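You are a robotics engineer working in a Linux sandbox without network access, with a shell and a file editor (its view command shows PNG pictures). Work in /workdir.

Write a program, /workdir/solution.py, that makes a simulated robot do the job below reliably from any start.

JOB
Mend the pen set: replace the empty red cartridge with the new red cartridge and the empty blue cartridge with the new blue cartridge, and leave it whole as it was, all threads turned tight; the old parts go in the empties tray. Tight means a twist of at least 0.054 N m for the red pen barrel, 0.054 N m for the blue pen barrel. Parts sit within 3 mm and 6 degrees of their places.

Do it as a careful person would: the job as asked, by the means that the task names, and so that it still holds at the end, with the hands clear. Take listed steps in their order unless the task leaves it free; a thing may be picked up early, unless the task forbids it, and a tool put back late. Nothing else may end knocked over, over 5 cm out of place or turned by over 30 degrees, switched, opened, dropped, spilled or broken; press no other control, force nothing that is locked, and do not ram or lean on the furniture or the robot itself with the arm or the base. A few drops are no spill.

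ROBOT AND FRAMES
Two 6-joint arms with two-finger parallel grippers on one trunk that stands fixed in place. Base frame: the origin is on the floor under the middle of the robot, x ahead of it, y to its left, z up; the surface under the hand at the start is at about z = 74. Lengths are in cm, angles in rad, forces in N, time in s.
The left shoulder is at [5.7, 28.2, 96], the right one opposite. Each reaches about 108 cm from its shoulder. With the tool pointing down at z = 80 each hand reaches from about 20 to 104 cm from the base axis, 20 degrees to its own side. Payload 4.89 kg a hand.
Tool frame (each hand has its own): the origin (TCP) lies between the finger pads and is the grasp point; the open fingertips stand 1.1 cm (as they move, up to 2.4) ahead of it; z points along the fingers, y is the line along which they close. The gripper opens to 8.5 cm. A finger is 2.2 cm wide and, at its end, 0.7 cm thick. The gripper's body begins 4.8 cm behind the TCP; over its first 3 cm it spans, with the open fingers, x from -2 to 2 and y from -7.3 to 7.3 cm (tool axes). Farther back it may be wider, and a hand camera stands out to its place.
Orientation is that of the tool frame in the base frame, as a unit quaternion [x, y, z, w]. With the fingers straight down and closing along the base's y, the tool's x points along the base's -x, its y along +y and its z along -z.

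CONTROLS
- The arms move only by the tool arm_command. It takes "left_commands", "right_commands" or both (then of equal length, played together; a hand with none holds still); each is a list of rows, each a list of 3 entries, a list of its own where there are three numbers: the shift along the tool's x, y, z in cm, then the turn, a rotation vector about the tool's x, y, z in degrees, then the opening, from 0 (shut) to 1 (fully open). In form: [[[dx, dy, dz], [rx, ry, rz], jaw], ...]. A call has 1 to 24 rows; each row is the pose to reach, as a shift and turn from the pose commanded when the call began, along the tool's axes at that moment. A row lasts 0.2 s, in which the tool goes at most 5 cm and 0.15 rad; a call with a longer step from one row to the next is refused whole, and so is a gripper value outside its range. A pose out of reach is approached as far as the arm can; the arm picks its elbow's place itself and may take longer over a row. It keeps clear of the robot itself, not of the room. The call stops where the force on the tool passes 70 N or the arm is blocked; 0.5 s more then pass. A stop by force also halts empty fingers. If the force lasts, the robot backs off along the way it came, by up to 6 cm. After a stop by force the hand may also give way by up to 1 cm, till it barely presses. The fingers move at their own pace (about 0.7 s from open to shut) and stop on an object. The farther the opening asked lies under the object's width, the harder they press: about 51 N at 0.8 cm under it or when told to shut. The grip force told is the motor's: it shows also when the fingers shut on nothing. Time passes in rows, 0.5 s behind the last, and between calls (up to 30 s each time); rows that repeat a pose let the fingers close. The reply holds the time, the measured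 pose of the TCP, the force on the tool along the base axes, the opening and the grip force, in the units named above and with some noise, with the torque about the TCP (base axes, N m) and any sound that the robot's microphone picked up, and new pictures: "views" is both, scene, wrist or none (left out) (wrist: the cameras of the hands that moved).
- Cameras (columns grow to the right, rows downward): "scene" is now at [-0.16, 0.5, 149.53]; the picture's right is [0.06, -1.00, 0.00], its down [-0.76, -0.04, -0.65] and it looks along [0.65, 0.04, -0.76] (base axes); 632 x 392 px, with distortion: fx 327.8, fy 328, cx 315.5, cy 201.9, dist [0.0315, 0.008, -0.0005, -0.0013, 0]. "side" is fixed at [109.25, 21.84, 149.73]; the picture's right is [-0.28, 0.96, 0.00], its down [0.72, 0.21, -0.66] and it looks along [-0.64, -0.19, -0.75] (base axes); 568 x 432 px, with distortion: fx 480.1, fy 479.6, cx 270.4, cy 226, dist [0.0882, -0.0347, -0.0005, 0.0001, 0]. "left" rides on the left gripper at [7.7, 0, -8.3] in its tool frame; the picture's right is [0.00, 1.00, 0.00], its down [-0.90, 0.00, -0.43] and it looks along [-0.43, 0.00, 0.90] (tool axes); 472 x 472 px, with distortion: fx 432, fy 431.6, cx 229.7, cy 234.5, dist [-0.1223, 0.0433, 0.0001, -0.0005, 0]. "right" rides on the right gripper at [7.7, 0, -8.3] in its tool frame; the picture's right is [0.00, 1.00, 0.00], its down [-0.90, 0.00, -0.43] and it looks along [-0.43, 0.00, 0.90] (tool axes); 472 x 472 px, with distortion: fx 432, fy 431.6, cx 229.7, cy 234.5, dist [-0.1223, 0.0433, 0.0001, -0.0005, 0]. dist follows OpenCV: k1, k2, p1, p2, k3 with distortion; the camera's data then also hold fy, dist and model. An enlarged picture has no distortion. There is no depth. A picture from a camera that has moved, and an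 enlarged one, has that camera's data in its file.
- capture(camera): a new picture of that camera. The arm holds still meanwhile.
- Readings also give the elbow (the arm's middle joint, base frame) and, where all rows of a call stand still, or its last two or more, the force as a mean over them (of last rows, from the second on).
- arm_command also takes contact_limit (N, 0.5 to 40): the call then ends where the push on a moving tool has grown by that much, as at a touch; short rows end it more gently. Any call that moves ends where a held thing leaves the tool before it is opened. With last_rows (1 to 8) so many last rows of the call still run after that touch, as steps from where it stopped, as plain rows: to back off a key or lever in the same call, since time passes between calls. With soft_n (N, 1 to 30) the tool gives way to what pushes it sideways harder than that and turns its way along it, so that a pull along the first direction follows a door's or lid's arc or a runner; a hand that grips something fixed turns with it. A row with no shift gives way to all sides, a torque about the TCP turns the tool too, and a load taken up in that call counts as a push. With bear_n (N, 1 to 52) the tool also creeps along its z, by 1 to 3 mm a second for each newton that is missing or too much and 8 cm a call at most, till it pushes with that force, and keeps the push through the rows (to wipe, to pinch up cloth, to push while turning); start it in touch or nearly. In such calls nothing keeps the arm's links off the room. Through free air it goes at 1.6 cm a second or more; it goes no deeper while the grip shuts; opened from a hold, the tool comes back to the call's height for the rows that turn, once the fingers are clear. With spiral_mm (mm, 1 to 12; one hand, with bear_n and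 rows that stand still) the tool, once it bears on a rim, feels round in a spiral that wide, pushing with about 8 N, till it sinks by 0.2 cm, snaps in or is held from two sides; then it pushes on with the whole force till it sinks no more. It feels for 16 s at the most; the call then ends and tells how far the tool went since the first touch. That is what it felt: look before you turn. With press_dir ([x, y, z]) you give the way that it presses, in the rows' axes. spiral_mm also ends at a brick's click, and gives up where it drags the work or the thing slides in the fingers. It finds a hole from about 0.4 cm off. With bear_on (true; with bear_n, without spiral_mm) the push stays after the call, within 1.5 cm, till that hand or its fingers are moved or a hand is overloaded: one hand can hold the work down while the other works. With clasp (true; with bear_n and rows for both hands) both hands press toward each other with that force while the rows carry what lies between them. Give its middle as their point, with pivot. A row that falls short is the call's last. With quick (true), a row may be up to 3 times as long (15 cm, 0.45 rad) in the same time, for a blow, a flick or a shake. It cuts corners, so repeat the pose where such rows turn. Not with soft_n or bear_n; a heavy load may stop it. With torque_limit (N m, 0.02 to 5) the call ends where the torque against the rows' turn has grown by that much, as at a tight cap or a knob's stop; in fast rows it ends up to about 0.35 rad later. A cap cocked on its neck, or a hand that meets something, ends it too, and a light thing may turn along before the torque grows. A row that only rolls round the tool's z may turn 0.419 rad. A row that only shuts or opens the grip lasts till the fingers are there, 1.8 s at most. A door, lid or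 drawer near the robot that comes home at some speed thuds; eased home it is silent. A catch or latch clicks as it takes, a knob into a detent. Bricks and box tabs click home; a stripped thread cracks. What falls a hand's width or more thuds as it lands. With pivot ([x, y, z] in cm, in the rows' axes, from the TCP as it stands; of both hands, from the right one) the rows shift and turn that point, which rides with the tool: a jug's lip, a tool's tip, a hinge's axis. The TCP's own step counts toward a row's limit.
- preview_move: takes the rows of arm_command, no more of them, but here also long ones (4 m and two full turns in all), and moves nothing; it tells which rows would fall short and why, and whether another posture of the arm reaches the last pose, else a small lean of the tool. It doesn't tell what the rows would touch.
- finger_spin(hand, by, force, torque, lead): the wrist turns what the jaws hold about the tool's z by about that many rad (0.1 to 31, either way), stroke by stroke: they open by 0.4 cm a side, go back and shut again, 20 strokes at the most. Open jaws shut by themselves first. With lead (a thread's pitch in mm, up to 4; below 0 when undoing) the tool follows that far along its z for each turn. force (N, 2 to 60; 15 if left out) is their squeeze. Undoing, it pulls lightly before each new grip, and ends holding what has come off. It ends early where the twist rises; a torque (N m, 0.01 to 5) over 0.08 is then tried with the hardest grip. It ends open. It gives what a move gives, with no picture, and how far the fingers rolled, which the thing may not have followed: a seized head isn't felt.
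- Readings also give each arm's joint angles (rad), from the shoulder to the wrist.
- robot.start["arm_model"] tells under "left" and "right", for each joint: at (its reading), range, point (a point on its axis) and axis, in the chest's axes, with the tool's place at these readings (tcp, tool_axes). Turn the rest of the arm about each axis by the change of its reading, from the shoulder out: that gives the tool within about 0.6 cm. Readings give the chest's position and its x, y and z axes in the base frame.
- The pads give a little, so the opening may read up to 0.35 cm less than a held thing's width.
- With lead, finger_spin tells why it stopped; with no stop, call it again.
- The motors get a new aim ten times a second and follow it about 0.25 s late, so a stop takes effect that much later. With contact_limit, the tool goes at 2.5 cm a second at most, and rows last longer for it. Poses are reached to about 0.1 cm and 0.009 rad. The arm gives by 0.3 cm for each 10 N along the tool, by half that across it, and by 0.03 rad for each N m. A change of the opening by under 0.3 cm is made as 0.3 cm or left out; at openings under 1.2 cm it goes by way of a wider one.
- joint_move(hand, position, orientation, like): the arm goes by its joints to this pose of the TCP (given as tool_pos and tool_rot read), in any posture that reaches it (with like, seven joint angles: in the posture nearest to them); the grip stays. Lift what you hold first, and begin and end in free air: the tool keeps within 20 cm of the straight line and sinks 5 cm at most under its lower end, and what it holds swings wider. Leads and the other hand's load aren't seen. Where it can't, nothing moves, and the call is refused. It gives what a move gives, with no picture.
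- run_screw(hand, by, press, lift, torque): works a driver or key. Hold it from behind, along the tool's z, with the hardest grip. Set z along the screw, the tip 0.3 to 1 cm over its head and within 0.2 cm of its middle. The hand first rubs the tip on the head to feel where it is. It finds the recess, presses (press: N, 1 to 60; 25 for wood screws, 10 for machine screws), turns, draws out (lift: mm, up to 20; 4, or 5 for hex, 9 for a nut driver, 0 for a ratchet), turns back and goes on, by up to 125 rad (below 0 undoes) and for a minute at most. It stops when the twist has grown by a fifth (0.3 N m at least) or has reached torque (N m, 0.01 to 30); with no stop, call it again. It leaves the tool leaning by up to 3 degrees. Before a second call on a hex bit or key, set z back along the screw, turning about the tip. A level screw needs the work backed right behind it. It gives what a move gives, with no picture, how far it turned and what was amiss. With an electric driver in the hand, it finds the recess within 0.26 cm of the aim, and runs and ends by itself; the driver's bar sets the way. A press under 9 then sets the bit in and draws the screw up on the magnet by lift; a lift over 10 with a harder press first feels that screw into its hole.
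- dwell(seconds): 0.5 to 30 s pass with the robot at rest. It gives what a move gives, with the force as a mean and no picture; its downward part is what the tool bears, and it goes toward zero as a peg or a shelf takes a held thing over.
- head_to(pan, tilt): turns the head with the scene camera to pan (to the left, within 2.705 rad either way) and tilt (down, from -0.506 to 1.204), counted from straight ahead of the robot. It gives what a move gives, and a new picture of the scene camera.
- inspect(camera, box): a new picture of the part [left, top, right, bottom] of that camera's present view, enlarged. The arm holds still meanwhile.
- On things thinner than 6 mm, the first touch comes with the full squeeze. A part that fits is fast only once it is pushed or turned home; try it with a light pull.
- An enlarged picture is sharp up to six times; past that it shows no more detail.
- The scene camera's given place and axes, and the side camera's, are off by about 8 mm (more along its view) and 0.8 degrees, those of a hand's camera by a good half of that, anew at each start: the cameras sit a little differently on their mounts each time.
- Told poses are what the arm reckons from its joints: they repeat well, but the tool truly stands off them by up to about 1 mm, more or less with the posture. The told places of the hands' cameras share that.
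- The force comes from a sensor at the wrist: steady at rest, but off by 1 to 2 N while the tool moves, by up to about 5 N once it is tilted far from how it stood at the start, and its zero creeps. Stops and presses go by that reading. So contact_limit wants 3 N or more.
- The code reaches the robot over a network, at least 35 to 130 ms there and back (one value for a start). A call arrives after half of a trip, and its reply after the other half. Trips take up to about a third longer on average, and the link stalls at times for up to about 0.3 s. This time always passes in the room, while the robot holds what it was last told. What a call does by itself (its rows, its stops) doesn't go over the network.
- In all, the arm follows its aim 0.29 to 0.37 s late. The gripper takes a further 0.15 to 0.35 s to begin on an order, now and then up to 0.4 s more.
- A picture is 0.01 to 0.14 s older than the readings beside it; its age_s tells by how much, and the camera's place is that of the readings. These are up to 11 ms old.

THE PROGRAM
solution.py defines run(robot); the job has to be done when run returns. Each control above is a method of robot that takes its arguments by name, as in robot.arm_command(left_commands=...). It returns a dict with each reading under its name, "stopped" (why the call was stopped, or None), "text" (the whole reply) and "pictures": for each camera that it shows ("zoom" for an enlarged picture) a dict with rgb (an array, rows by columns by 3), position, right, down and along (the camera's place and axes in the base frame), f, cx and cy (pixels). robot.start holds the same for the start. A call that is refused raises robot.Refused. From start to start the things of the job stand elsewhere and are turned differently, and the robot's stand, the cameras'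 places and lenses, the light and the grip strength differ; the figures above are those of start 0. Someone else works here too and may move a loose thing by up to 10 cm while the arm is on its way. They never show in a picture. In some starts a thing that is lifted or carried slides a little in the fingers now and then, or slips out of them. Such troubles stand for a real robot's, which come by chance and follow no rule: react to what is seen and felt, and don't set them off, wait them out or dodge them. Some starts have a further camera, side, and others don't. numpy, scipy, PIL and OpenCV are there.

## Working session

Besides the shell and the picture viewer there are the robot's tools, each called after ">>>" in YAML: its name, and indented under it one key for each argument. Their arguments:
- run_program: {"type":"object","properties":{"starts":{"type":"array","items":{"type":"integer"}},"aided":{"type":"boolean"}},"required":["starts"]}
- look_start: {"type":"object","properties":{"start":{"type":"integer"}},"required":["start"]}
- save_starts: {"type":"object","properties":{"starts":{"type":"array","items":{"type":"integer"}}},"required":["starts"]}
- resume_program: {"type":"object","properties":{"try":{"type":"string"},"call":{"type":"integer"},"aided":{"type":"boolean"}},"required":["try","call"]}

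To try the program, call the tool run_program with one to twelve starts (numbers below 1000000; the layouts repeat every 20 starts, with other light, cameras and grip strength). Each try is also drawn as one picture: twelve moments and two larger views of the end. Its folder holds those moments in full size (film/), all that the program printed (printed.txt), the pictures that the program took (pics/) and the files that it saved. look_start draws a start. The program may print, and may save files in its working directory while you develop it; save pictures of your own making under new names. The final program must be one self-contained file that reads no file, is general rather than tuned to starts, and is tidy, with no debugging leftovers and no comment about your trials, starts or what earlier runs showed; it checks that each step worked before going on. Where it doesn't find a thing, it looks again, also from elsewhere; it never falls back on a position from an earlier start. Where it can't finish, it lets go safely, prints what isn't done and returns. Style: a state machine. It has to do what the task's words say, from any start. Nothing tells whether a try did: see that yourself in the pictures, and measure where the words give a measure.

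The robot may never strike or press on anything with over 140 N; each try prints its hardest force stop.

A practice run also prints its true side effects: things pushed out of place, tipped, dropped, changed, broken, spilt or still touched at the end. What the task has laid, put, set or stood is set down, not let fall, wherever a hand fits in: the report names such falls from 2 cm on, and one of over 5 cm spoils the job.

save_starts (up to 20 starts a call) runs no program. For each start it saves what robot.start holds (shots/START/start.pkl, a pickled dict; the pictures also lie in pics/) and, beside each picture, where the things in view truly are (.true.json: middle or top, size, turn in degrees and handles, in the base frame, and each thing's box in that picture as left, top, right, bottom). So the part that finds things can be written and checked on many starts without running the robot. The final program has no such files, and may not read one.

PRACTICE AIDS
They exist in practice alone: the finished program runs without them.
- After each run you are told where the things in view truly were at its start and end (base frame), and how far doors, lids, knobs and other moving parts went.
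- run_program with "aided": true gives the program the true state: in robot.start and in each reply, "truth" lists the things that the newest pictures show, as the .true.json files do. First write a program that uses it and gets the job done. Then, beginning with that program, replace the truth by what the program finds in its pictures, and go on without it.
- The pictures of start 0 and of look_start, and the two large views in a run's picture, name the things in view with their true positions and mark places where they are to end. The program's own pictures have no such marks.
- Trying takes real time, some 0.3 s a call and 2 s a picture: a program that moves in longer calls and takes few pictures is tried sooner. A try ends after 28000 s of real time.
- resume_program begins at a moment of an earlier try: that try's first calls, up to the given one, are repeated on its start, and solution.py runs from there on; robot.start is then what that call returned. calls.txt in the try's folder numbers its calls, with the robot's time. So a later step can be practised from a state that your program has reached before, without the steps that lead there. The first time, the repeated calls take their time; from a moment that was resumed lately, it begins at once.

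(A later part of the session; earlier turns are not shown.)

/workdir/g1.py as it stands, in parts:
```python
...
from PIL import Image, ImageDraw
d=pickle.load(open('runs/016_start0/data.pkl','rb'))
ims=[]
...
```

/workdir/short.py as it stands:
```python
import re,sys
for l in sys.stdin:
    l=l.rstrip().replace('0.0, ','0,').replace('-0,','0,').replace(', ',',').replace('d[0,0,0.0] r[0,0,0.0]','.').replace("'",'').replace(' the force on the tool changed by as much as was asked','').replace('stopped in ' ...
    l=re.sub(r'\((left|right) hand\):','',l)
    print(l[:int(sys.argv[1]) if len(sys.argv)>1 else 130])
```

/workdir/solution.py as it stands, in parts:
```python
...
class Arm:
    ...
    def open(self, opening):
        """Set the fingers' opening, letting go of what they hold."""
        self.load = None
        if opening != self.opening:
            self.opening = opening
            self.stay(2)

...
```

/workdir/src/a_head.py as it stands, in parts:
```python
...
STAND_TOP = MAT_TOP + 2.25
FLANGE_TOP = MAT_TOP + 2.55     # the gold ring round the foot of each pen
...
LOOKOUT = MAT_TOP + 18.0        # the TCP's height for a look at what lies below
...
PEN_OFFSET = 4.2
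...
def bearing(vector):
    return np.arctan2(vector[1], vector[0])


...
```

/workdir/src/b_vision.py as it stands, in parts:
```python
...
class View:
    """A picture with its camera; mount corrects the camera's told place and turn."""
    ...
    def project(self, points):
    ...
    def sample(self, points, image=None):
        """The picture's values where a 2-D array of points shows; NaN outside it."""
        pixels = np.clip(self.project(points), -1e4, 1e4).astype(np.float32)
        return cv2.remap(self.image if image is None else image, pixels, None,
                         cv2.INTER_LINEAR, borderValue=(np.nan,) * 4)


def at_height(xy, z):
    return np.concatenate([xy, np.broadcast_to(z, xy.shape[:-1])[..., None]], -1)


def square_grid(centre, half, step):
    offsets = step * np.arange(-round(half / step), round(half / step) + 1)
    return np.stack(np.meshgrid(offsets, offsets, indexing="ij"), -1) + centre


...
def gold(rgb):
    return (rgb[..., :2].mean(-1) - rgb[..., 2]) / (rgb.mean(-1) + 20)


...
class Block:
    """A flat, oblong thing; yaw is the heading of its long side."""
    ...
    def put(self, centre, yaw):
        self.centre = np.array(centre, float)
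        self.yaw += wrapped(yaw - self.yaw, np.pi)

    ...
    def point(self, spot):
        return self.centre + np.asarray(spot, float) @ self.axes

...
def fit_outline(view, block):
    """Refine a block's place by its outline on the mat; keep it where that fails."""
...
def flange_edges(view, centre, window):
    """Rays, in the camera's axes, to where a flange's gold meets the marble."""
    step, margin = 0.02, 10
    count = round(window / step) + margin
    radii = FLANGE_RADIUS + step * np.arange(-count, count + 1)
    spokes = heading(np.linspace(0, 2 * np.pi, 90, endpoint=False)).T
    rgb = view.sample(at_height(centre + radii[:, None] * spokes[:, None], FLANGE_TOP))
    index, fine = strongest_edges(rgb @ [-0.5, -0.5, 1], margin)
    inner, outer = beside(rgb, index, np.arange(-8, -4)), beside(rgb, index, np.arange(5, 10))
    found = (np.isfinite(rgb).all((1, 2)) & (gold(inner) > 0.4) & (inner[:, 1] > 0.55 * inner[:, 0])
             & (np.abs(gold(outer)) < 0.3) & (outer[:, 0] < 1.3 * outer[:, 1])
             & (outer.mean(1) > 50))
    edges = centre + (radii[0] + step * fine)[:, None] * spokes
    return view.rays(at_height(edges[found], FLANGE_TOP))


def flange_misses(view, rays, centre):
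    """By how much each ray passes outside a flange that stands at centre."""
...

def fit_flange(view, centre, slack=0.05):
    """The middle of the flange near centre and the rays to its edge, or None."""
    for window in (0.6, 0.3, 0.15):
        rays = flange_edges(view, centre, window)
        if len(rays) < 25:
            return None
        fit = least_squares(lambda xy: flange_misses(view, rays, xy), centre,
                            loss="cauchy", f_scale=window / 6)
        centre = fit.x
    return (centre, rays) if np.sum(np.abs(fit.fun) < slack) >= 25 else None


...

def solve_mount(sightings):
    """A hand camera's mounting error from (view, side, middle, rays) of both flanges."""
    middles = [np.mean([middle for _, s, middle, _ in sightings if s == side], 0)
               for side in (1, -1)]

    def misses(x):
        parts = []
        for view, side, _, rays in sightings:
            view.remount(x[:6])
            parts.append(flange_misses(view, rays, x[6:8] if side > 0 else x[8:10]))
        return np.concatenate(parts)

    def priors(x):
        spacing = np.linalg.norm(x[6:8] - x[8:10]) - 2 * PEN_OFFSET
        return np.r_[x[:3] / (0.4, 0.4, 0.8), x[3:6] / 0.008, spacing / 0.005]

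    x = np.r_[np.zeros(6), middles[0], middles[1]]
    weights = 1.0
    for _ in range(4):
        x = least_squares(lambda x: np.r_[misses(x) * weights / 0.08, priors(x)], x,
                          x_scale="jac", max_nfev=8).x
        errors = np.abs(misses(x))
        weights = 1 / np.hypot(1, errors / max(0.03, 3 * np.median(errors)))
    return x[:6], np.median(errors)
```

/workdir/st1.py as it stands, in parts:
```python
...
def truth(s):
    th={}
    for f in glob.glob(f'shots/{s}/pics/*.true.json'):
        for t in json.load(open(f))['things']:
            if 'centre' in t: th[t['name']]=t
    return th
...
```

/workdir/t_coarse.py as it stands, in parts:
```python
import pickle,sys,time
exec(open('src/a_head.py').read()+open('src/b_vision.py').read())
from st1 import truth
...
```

```bash
cd /workdir; awk '/== PULL empty red/,0' runs/020_start9/log.txt | python3 short.py 250 | sed -n '4,34p'; awk '/== TIGHTEN red/,/== UNSCREW blue/' runs/020_start8/log.txt | python3 short.py 125 | tail -24
```

```text
  #65 capture {camera: left}
   LOC pen stand err [-0.07  0.07] yaw 0.0
  #66 t136 L n2 .  -> [73.61,-0.57,92.77] F[-0.24,-0.38,-0.25] Tz0.0 w0.0/39
  #67 t140 L n13 d[-3.03,3.11,0.0] r[38.0,16.0,43.0]  -> [76.72,2.5,92.83] F[-0.4,-0.1,-1.0] Tz0.05 w0.0/39
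  #68 t141 L n4 d[0,8.0,9.5] r[0,0,-0.0]  -> [76.72,2.51,80.38] F[0.3,0.4,-0.7] Tz0.05 w0.0/39
  #69 t144 L n10 d[0,1.22,1.45] r[0,0,0.0] {contact_limit: 4.0} -> [76.71,2.52,79.12] F[-0.5,-0.3,0.7] Tz0.05 w0.0/39  STOP row 9 ; the commanded pose now li
  #70 t146 L n6 . {bear_n: 35.0,bear_on: True} -> [76.74,2.54,79.07] F[-5.89,1.13,27.08] Tz-0.04 w0.0/39
  #71 t149 R n10 d[-13.16,35.42,0.0] r[0,0,-45.0]  -> [73.75,-0.61,105.97] F[-1.0,0,0.4] Tz-0.01 w8.52/0
  #72 t152 R n4 d[0,0,13.0] r[0,0,0.0]  -> [73.76,-0.51,92.92] F[0.4,-0.1,0.0] Tz-0.01 w8.52/0
  #73 capture {camera: right}
   LOC pen stand err [0.04 0.19] yaw -0.4
  #74 t154 R n2 .  -> [73.78,-0.5,92.98] F[0.51,0.11,-0.03] Tz0.0 w2.08/0
  #75 t155 R n2 d[-0.16,-0.02,5.9] r[0,0,0.0]  -> [73.96,-0.37,87.03] F[-0.2,-0.3,-0.2] Tz0.0 w2.04/0
  #76 t157 R n6 d[0,0,2.8] r[0,0,0.0] {contact_limit: 4.0} -> [73.93,-0.36,84.2] F[-0.8,0.6,0.7] Tz0.0 w2.04/0
  #77 t160 R n2 .  -> [73.99,-0.38,84.29] F[0.44,0.68,0.8] Tz-0.01 w0.72/48
  #78 t161 R n3 .  -> [73.99,-0.38,84.29] F[2.02,0.71,0.86] Tz-0.01 w0.72/49
  #79 t165 R n18 d[0,0,-1.7] r[0,0,0.0]  -> [73.92,-0.41,85.95] F[-0.8,0.7,0.3] Tz-0.02 w0.72/48 pop
  #80 t167 R n3 .  -> [73.94,-0.42,85.96] F[-0.79,0.73,0.19] Tz-0.01 w0.72/49
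  #81 t168 L n5 d[0,-1.21,-1.4] r[0,0,0.0]  -> [76.7,2.49,79.4] F[0.5,-0.1,-1.3] Tz-0.02 w0.0/39
  #82 t170 L n4 d[0,0,-7.0] r[0,0,0.0]  -> [79.85,5.66,84.78] F[-0.2,0.3,-0.9] Tz0.05 w0.0/39
  #83 t172 L n6 d[0,-13.58,-16.09] r[0,0,0.0]  -> [79.77,5.72,95.5] F[-0.1,0.1,-1.2] Tz0.04 w0.0/39
  #84 t173 L n3 d[-0.15,-6.59,-7.91] r[0,0,-0.0]  -> [79.61,5.73,96.58] F[-0.2,-0.1,-1.2] Tz0.01 w0.0/39
!! Setback the left hand did not get where it should
== DISCARD empty red cartridge (call 84,t 173,real 174)
  #85 t174 L n3 d[-0.05,-5.91,-7.07] r[0,0,0.0]  -> [79.44,5.8,97.57] F[0,0.1,-1.3] Tz0.03 w0.0/39
  #86 t175 L n3 d[-0.24,-5.21,-6.37] r[0,0,0.0]  -> [79.3,5.82,98.48] F[-0.3,0.1,-1.1] Tz0.04 w0.0/39
!! Setback the left hand did not get where it should
== DISCARD empty red cartridge (call 86,t 175,real 177)
  #87 t176 L n2 d[-0.1,-4.68,-5.63] r[0,0,0.0]  -> [79.09,5.8,99.56] F[0.2,0.4,-1.2] Tz0.03 w0.0/39
  #88 t176 L n2 d[-0.25,-3.84,-4.91] r[0,0,-0.0]  -> [78.97,5.91,100.52] F[-0.1,0.2,-1.5] Tz0.05 w0.0/39
!! Setback the left hand did not get where it should
  #151 t284 L n7 d[0,0,-0.0] r[0,0,-154.0]  -> [68.89,15.31,85.3] F[-0.1,0.9,-1.0] Tz-0.03 w2.83/0
  #152 t286 L n2 .  -> [68.9,15.32,85.31] F[0.01,0.94,-0.72] Tz-0.03 w1.47/19
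  #153 t290 L n13 d[0,0,0.08] r[0,0,292.0] {torque_limit: 0.06} -> [68.84,15.33,85.24] F[3.9,0.1,-0.4] Tz0.0 w1.47/19
  #154 t292 L n2 .  -> [68.86,15.33,85.24] F[0.84,0.48,-0.29] Tz-0.02 w2.83/0
  #155 t295 L n13 d[0,0,-0.0] r[0,0,-292.0]  -> [68.84,15.26,85.25] F[-0.4,0.8,-0.3] Tz-0.01 w2.83/0
  #156 t297 L n2 .  -> [68.88,15.34,85.25] F[0.14,1.43,-0.32] Tz-0.03 w1.52/19
  #157 t300 L n13 d[0,0,0.08] r[0,0,292.0] {torque_limit: 0.06} -> [68.88,15.33,85.17] F[-0.3,0.7,-0.5] Tz-0.02 w1.47/18
  #158 t302 L n2 .  -> [68.88,15.33,85.17] F[0.1,0.37,-0.46] Tz-0.03 w2.83/0
  #159 t305 L n13 d[0,0,-0.0] r[0,0,-292.0]  -> [68.85,15.33,85.17] F[0.3,0.9,-0.8] Tz-0.04 w2.83/0
  #160 t307 L n2 .  -> [68.86,15.34,85.17] F[0.23,1.07,-0.76] Tz-0.03 w1.52/19
  #161 t311 L n13 d[0,0,0.08] r[0,0,292.0] {torque_limit: 0.06} -> [68.87,15.31,85.1] F[0.4,0.4,-0.7] Tz-0.03 w1.52/18
  #162 t312 L n2 .  -> [68.87,15.31,85.1] F[0.06,0.19,-0.68] Tz-0.02 w2.83/0
  #163 t316 L n13 d[0,0,-0.0] r[0,0,-292.0]  -> [68.85,15.31,85.03] F[0,0.5,-0.4] Tz-0.03 w2.83/0
  #164 t317 L n2 .  -> [68.86,15.32,85.04] F[0.43,0.7,-0.39] Tz-0.03 w1.52/19
  #165 t321 L n13 d[0,0,0.08] r[0,0,292.0] {torque_limit: 0.06} -> [68.88,15.32,84.99] F[0.6,0.6,-0.4] Tz-0.03 w1.52/18  STOP
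  #166 t322 L n1 d[0,0,0.0] r[0,0,5.0]  -> [68.89,15.32,84.99] F[0.5,0.9,-0.3] Tz0.03 w1.52/18
  #167 t323 L n1 d[0,0,0.0] r[0,0,5.0]  -> [68.89,15.32,84.99] F[-0.1,-0.1,-1.0] Tz0.01 w1.52/17
  #168 t324 L n1 d[0,0,0.0] r[0,0,5.0]  -> [68.89,15.32,84.99] F[0.2,0.5,-0.9] Tz0.04 w1.52/18
  #169 t325 L n1 d[0,0,0.0] r[0,0,5.0]  -> [68.89,15.32,84.99] F[-0.1,0.4,-0.1] Tz0.04 w1.52/18
  #170 t326 L n1 d[0,0,0.0] r[0,0,5.0]  -> [68.88,15.31,84.98] F[0.3,0.5,-0.2] Tz0.03 w1.52/18
  #171 t326 L n1 d[0,0,0.0] r[0,0,5.0]  -> [68.89,15.3,84.98] F[0.1,0.2,-0.1] Tz0.18 w1.52/18
  #172 t328 L n2 .  -> [68.89,15.3,84.98] F[0.21,0.26,-0.26] Tz0.0 w2.83/0
  #173 t329 L n3 d[0,0,-0.0] r[0,0,-66.0]  -> [68.89,15.3,84.99] F[0.4,0.4,-0.2] Tz-0.02 w2.83/0
== UNSCREW blue barrel (call 173,t 329,real 439)
```

View /workdir/runs/020_start9/film.png

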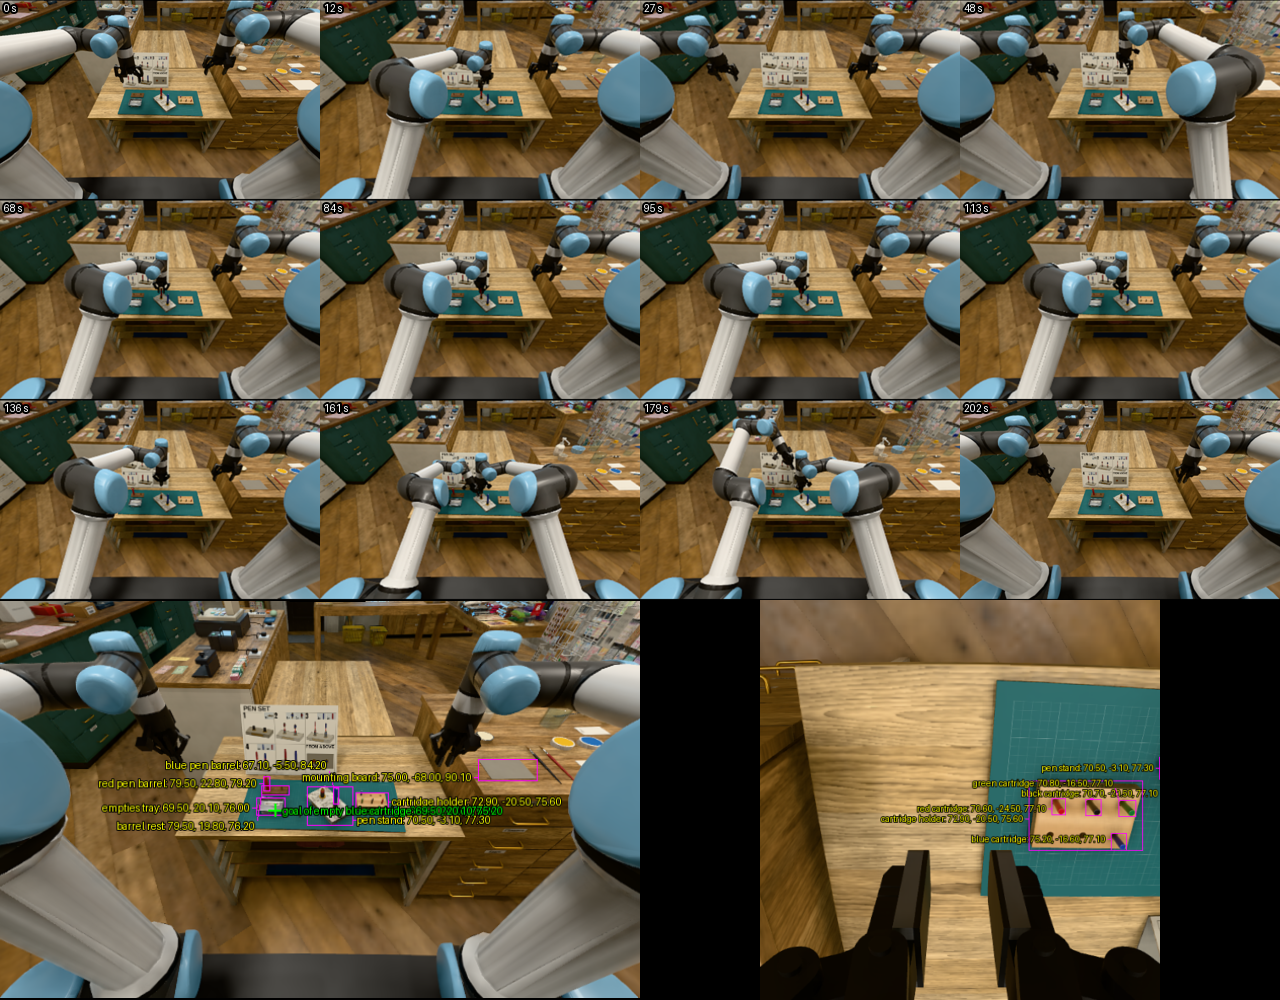

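```bash
cd /workdir; cat > reach.py <<'E'
import pickle,numpy as np
from st1 import truth
d=pickle.load(open('shots/0/start.pkl','rb'))
for h in('left','right'):
    m=d['arm_model'][h]; P=np.array(m['point']); A=np.array(m['axis'])
    def dist(i,j):
        v=P[j]-P[i]; return np.linalg.norm(v-A[i]*(v@A[i]))
    print(h,P[0],'a2 %.1f a3 %.1f'%(dist(1,3),dist(3,4)),'d4 %.1f'%((P[6]-P[0])@A[1]),'d5 %.1f'%((P[6]-P[4])@A[5]), m['range'][3])
def ext(side,p,z,lean=(0,0)):
    w=np.r_[p,z]+24.2*np.r_[lean,np.sqrt(1-np.dot(lean,lean))]-[6,42*side,96]
    return np.hypot(np.sqrt(w[0]**2+w[1]**2-13.3**2)-10,w[2])
print('    L:red blue rest tray | R: red blue holder tray')
for s in range(20):
    T=truth(s); c=lambda n:np.array(T[n]['centre'][:2])
    print(s,'mat',c('teal work mat'),' '.join('%.0f'%ext(1,c(n),92.8) for n in('red pen barrel','blue pen barrel','barrel rest','empties tray')),'|',' '.join('%.0f'%ext(-1,c(n),92.8) for n in('red pen barrel','blue pen barrel','blue cartridge','empties tray')), 'tray',c('empties tray'))
E
python3 reach.py; grep -n "preview" runs/*/solution.py | head -3
```

```text
left [ 6. 42.  0.] a2 42.5 a3 39.2 d4 -13.4 d5 10.0 [0.03491, 2.86234]
right [  6. -42.   0.] a2 42.5 a3 39.2 d4 13.4 d5 -10.0 [0.03491, 2.86234]
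    L:red blue rest tray | R: red blue holder tray
0 mat [62.8  7.5] 57 61 58 49 | 67 62 61 80 tray [59.6 27.5]
1 mat [63.6 -1.7] 61 65 61 52 | 63 58 58 73 tray [60.1 18.2]
2 mat [78.4 -0.8] 73 75 74 65 | 78 72 72 84 tray [74.6 19.2]
3 mat [73.  8.] 72 74 67 62 | 81 75 70 69 tray [65.9  6.4]
4 mat [67.8 10.7] 60 65 61 52 | 73 69 67 84 tray [63.7 30.6]
5 mat [68.4 -8.4] 74 77 68 59 | 69 63 60 72 tray [65.3 11.7]
6 mat [68.   2.4] 62 64 64 55 | 71 65 63 79 tray [65.2 22.5]
7 mat [67.7  3.4] 68 72 63 54 | 73 68 64 79 tray [63.9 23.4]
8 mat [63.6  8. ] 61 64 58 55 | 77 72 62 63 tray [56.7  6.7]
9 mat [72.4  0. ] 72 69 69 60 | 71 63 66 81 tray [69.4 20.1]
10 mat [ 62.9 -13.7] 72 76 65 57 | 62 57 54 65 tray [59.8  6.3]
11 mat [66.9  6.1] 57 62 62 53 | 71 67 64 81 tray [63.5 26.1]
12 mat [72.4 -6.2] 77 82 70 61 | 73 69 65 76 tray [68.4 13.7]
13 mat [63.1 -8. ] 63 70 62 54 | 62 60 56 68 tray [59.  11.9]
14 mat [62.9 -2. ] 65 72 60 59 | 65 63 57 52 tray [52.7 -5.8]
15 mat [68.1  8.2] 60 60 63 53 | 72 65 66 83 tray [64.8 28.2]
16 mat [63.6 -8.5] 71 75 63 55 | 63 58 56 68 tray [60.1 11.5]
17 mat [62.4  6.7] 60 62 58 48 | 70 63 60 79 tray [59.1 26.7]
18 mat [63.8 -7.8] 63 71 63 55 | 62 61 56 69 tray [60.5 12.2]
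19 mat [ 73.4 -10.9] 75 80 73 64 | 71 68 64 74 tray [70.1  9.1]
```

```bash
cd /workdir
cat > t_fl.py <<'E'
import pickle,sys
exec(open('src/a_head.py').read()+open('src/b_vision.py').read())
D=pickle.load(open(sys.argv[1]+'/data.pkl','rb')); ims=[]
lo,hi=int(sys.argv[2]),int(sys.argv[3])
for p in D['pics'][lo:hi]:
    T={t['name']:t for t in p['truth']}
    if p['cam']=='scene' or 'pen stand' not in T: continue
    v=View(p['pic']); st=Block('s',18,10,STAND_TOP); st.put(T['pen stand']['centre'][:2],np.radians(T['pen stand']['yaw']))
    ok=fit_outline(v,st); o=[]
    for side in (1,-1):
        c=st.point((side*PEN_OFFSET,0)); f=fit_flange(v,c)
        o.append((len(flange_edges(v,c,0.6)),None if f is None else (len(f[1]),(f[0]-c).round(2))))
        g=square_grid(c,2.5,0.02); im=np.nan_to_num(v.sample(at_height(g,FLANGE_TOP))).astype(np.uint8); ims.append(im)
    print(p['n'],p['cam'],ok,o)
while len(ims)%8: ims.append(ims[0]*0)
cv2.imwrite('v/m.png',np.vstack([np.hstack(ims[i:i+8]) for i in range(0,len(ims),8)])[...,::-1])
E
python3 t_fl.py runs/020_start18 5 13
```

```text
18 right True [(47, None), (68, (67, array([ 0.06, -0.  ])))]
21 right True [(50, None), (71, (67, array([-0.07,  0.03])))]
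23 right True [(35, (30, array([ 0.08, -0.04]))), (78, (66, array([0.03, 0.08])))]
25 right True [(28, (25, array([-0.04,  0.09]))), (57, (51, array([-0.12,  0.24])))]
28 right True [(49, None), (67, (68, array([0.07, 0.  ])))]
31 right True [(50, None), (74, (66, array([-0.06, -0.  ])))]
33 right True [(29, (30, array([ 0.08, -0.04]))), (78, (67, array([0.04, 0.08])))]
35 right True [(28, (26, array([-0.04,  0.09]))), (57, (52, array([-0.12,  0.24])))]
```

View /workdir/v/m.png

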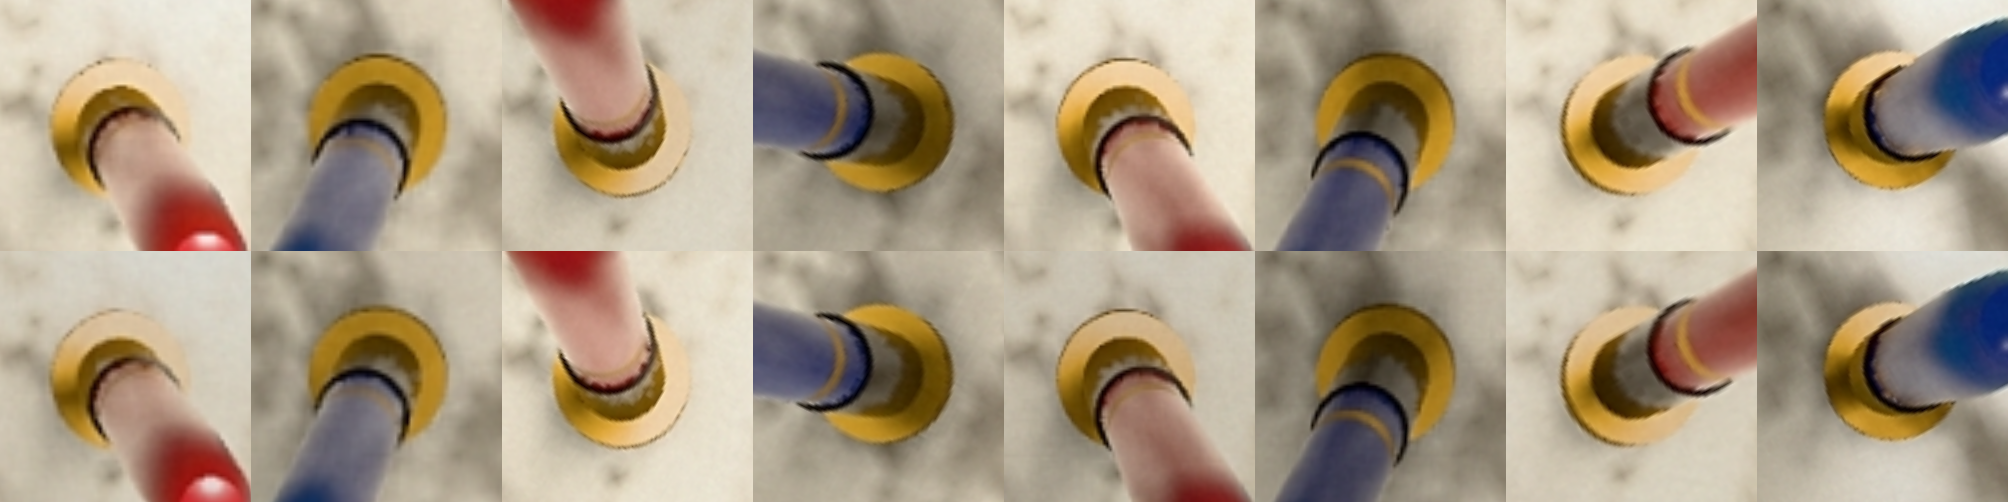

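```bash
cd /workdir; python3 - <<'E'
s=open('src/b_vision.py').read()
s=s.replace('''    found = (np.isfinite(rgb).all((1, 2)) & (gold(inner) > 0.4) & (inner[:, 1] > 0.55 * inner[:, 0])
             & (np.abs(gold(outer)) < 0.3) & (outer[:, 0] < 1.3 * outer[:, 1])
             & (outer.mean(1) > 50))''','''    found = (np.isfinite(rgb).all((1, 2)) & (gold(inner) > gold(outer) + 0.12)
             & (inner[:, 1] > 0.55 * inner[:, 0]) & (np.abs(gold(outer)) < 0.33)
             & (outer[:, 0] < 1.25 * outer[:, 1]) & (outer.mean(1) > 50))''')
a=s.index("def fit_flange("); b=s.index("def solve_mount")
s=s[:a]+'''def fit_flange(view, centre):
    """The middle of the flange near centre and the rays to its edge, or None."""
    for window in (0.35, 0.25, 0.15):
        rays = flange_edges(view, centre, window)
        if len(rays) < 25:
            return None
        fit = least_squares(lambda xy: flange_misses(view, rays, xy), centre,
                            loss="cauchy", f_scale=window / 6)
        centre = fit.x
    return (centre, rays) if np.sum(np.abs(fit.fun) < 0.05) >= 25 else None


def fit_stand(view, stand, socket):
    """Refine the stand's place by its outline, then the pen at socket by its flange."""
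    outlined = fit_outline(view, stand)
    near, far = fit_flange(view, stand.point(socket)), fit_flange(view, stand.point(-socket))
    if near and far and abs(np.linalg.norm(near[0] - far[0]) - 2 * PEN_OFFSET) < 0.2:
        stand.put(stand.centre, bearing(near[0] - far[0]))
    elif not (outlined and near and np.linalg.norm(near[0] - stand.point(socket)) < 0.35):
        return outlined
    stand.put(near[0] - socket @ stand.axes, stand.yaw)
    return True


'''+s[b:]
open('src/b_vision.py','w').write(s)
E
cat > t_cal.py <<'E'
import pickle,sys,glob
exec(open('src/a_head.py').read()+open('src/b_vision.py').read())
for run in sys.argv[1:]:
    D=pickle.load(open(run+'/data.pkl','rb'))
    for hand in('left','right'):
        P=[p for p in D['pics'] if p['cam']==hand]; S=[];o=[]
        for p in P[:4]:
            T={t['name']:t for t in p['truth']}; v=View(p['pic']); st=Block('s',18,10,STAND_TOP); st.put(T['pen stand']['centre'][:2],np.radians(T['pen stand']['yaw']))
            ok=fit_outline(v,st)
            for side in(1,-1):
                f=fit_flange(v,st.point((side*PEN_OFFSET,0))); o.append(len(f[1]) if f else 0)
                if f: S.append((v,side,*f))
        m,e=solve_mount(S); print(run[5:],hand,o,m.round(3),'%.3f'%e); o=[]
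        for p in P[4:]:
            T={t['name']:t for t in p['truth']}
            if 'pen stand' not in T: continue
            v=View(p['pic'],m); st=Block('s',18,10,STAND_TOP); st.put(T['pen stand']['centre'][:2],np.radians(T['pen stand']['yaw']))
            tcp=v.told_position-v.told_axes@(Rotation.from_rotvec([0,0,0]).apply([0,0,0]))
            for side in (1,-1):
                sk=np.array([side*PEN_OFFSET,0]); px=v.project(np.r_[st.point(sk),FLANGE_TOP])
                if np.linalg.norm(px-(230,180))<50:
                    ok=fit_outline(v,st); a=st.point(sk); f=fit_flange(v,a)
                    o.append('%d%s'%(ok,'none' if f is None else (np.round((f[0]-a)*100).astype(int).tolist(),len(f[1]))))
        print('     ',' '.join(o).replace(', ',','))
E
python3 t_cal.py runs/018_start0 runs/020_*
```

```text
018_start0 left [68, 67, 67, 70, 70, 65, 69, 62] [ 0.491  0.315  0.351 -0.002  0.    -0.   ] 0.009
      1([6,-3],69) 1([5,-2],69) 1([6,-3],66) 1([6,-3],70) 1([5,4],68) 1([-3,-10],72) 1([5,4],68) 1([5,4],68)
018_start0 right [68, 67, 67, 71, 67, 67, 71, 67] [ 0.179  0.243 -1.13   0.004 -0.003 -0.002] 0.011
      1([1,7],72) 1([4,-5],67) 1([4,-5],67) 1([5,3],72) 1([4,3],68) 1([4,3],72)
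020_start18 left [67, 67, 67, 63, 67, 67, 70, 57] [ 0.232  0.569 -0.425 -0.002  0.002  0.009] 0.012
      1([9,-6],68) 1([9,-5],74) 1([9,-6],66) 1([8,-5],69) 1([5,3],68) 1([3,-9],68) 1([5,3],67) 1([5,3],68)
020_start18 right [39, 68, 49, 74, 67, 79, 61, 66] [ 0.298  0.361 -0.328  0.002 -0.    -0.001] 0.012
      1([-2,5],49) 1([-2,5],55) 1([-1,5],53) 1([-6,4],37) 1([0,2],30) 1([3,7],68) 1([11,-7],66) 1([11,-7],66) 1([7,2],70) 1([7,2],69) 1([7,1],74)
020_start8 left [69, 73, 68, 59, 67, 59, 68, 57] [ 0.031 -0.111  0.601 -0.002  0.002  0.006] 0.009
      1([5,-3],68) 1([6,-2],66) 1([5,-3],66) 1([7,-3],68) 1([6,4],67) 1([0,-8],71) 1([5,4],67) 1([6,3],66)
020_start8 right [69, 68, 68, 75, 66, 68, 69, 67] [ 0.108  0.187  0.334  0.003 -0.002  0.001] 0.009
      1([0,6],69) 1([6,-2],66) 1([5,-2],66) 1([6,3],69) 1([5,3],67) 1([6,3],70)
020_start9 left [68, 67, 67, 66, 68, 72, 71, 67] [-0.104  0.119 -0.033 -0.003  0.003 -0.001] 0.008
      1([8,-1],66) 1([8,0],68)
020_start9 right [69, 69, 68, 74, 69, 74, 69, 68] [-0.161  0.071  0.476  0.011  0.002  0.   ] 0.009
      1([6,6],67)
```

```bash
cd /workdir; python3 - <<'E'
import pickle,numpy as np,cv2
D=pickle.load(open('runs/017_start0/data.pkl','rb'))
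print(len(D),[p['rgb'].shape for p in D])
ims=[p['rgb'] for p in D]
cv2.imwrite('v/m.png',np.vstack([np.hstack(ims[0::2]),np.hstack(ims[1::2])])[...,::-1])
E
```

```text
8 [(472, 472, 3), (472, 472, 3), (472, 472, 3), (472, 472, 3), (472, 472, 3), (472, 472, 3), (472, 472, 3), (472, 472, 3)]
```

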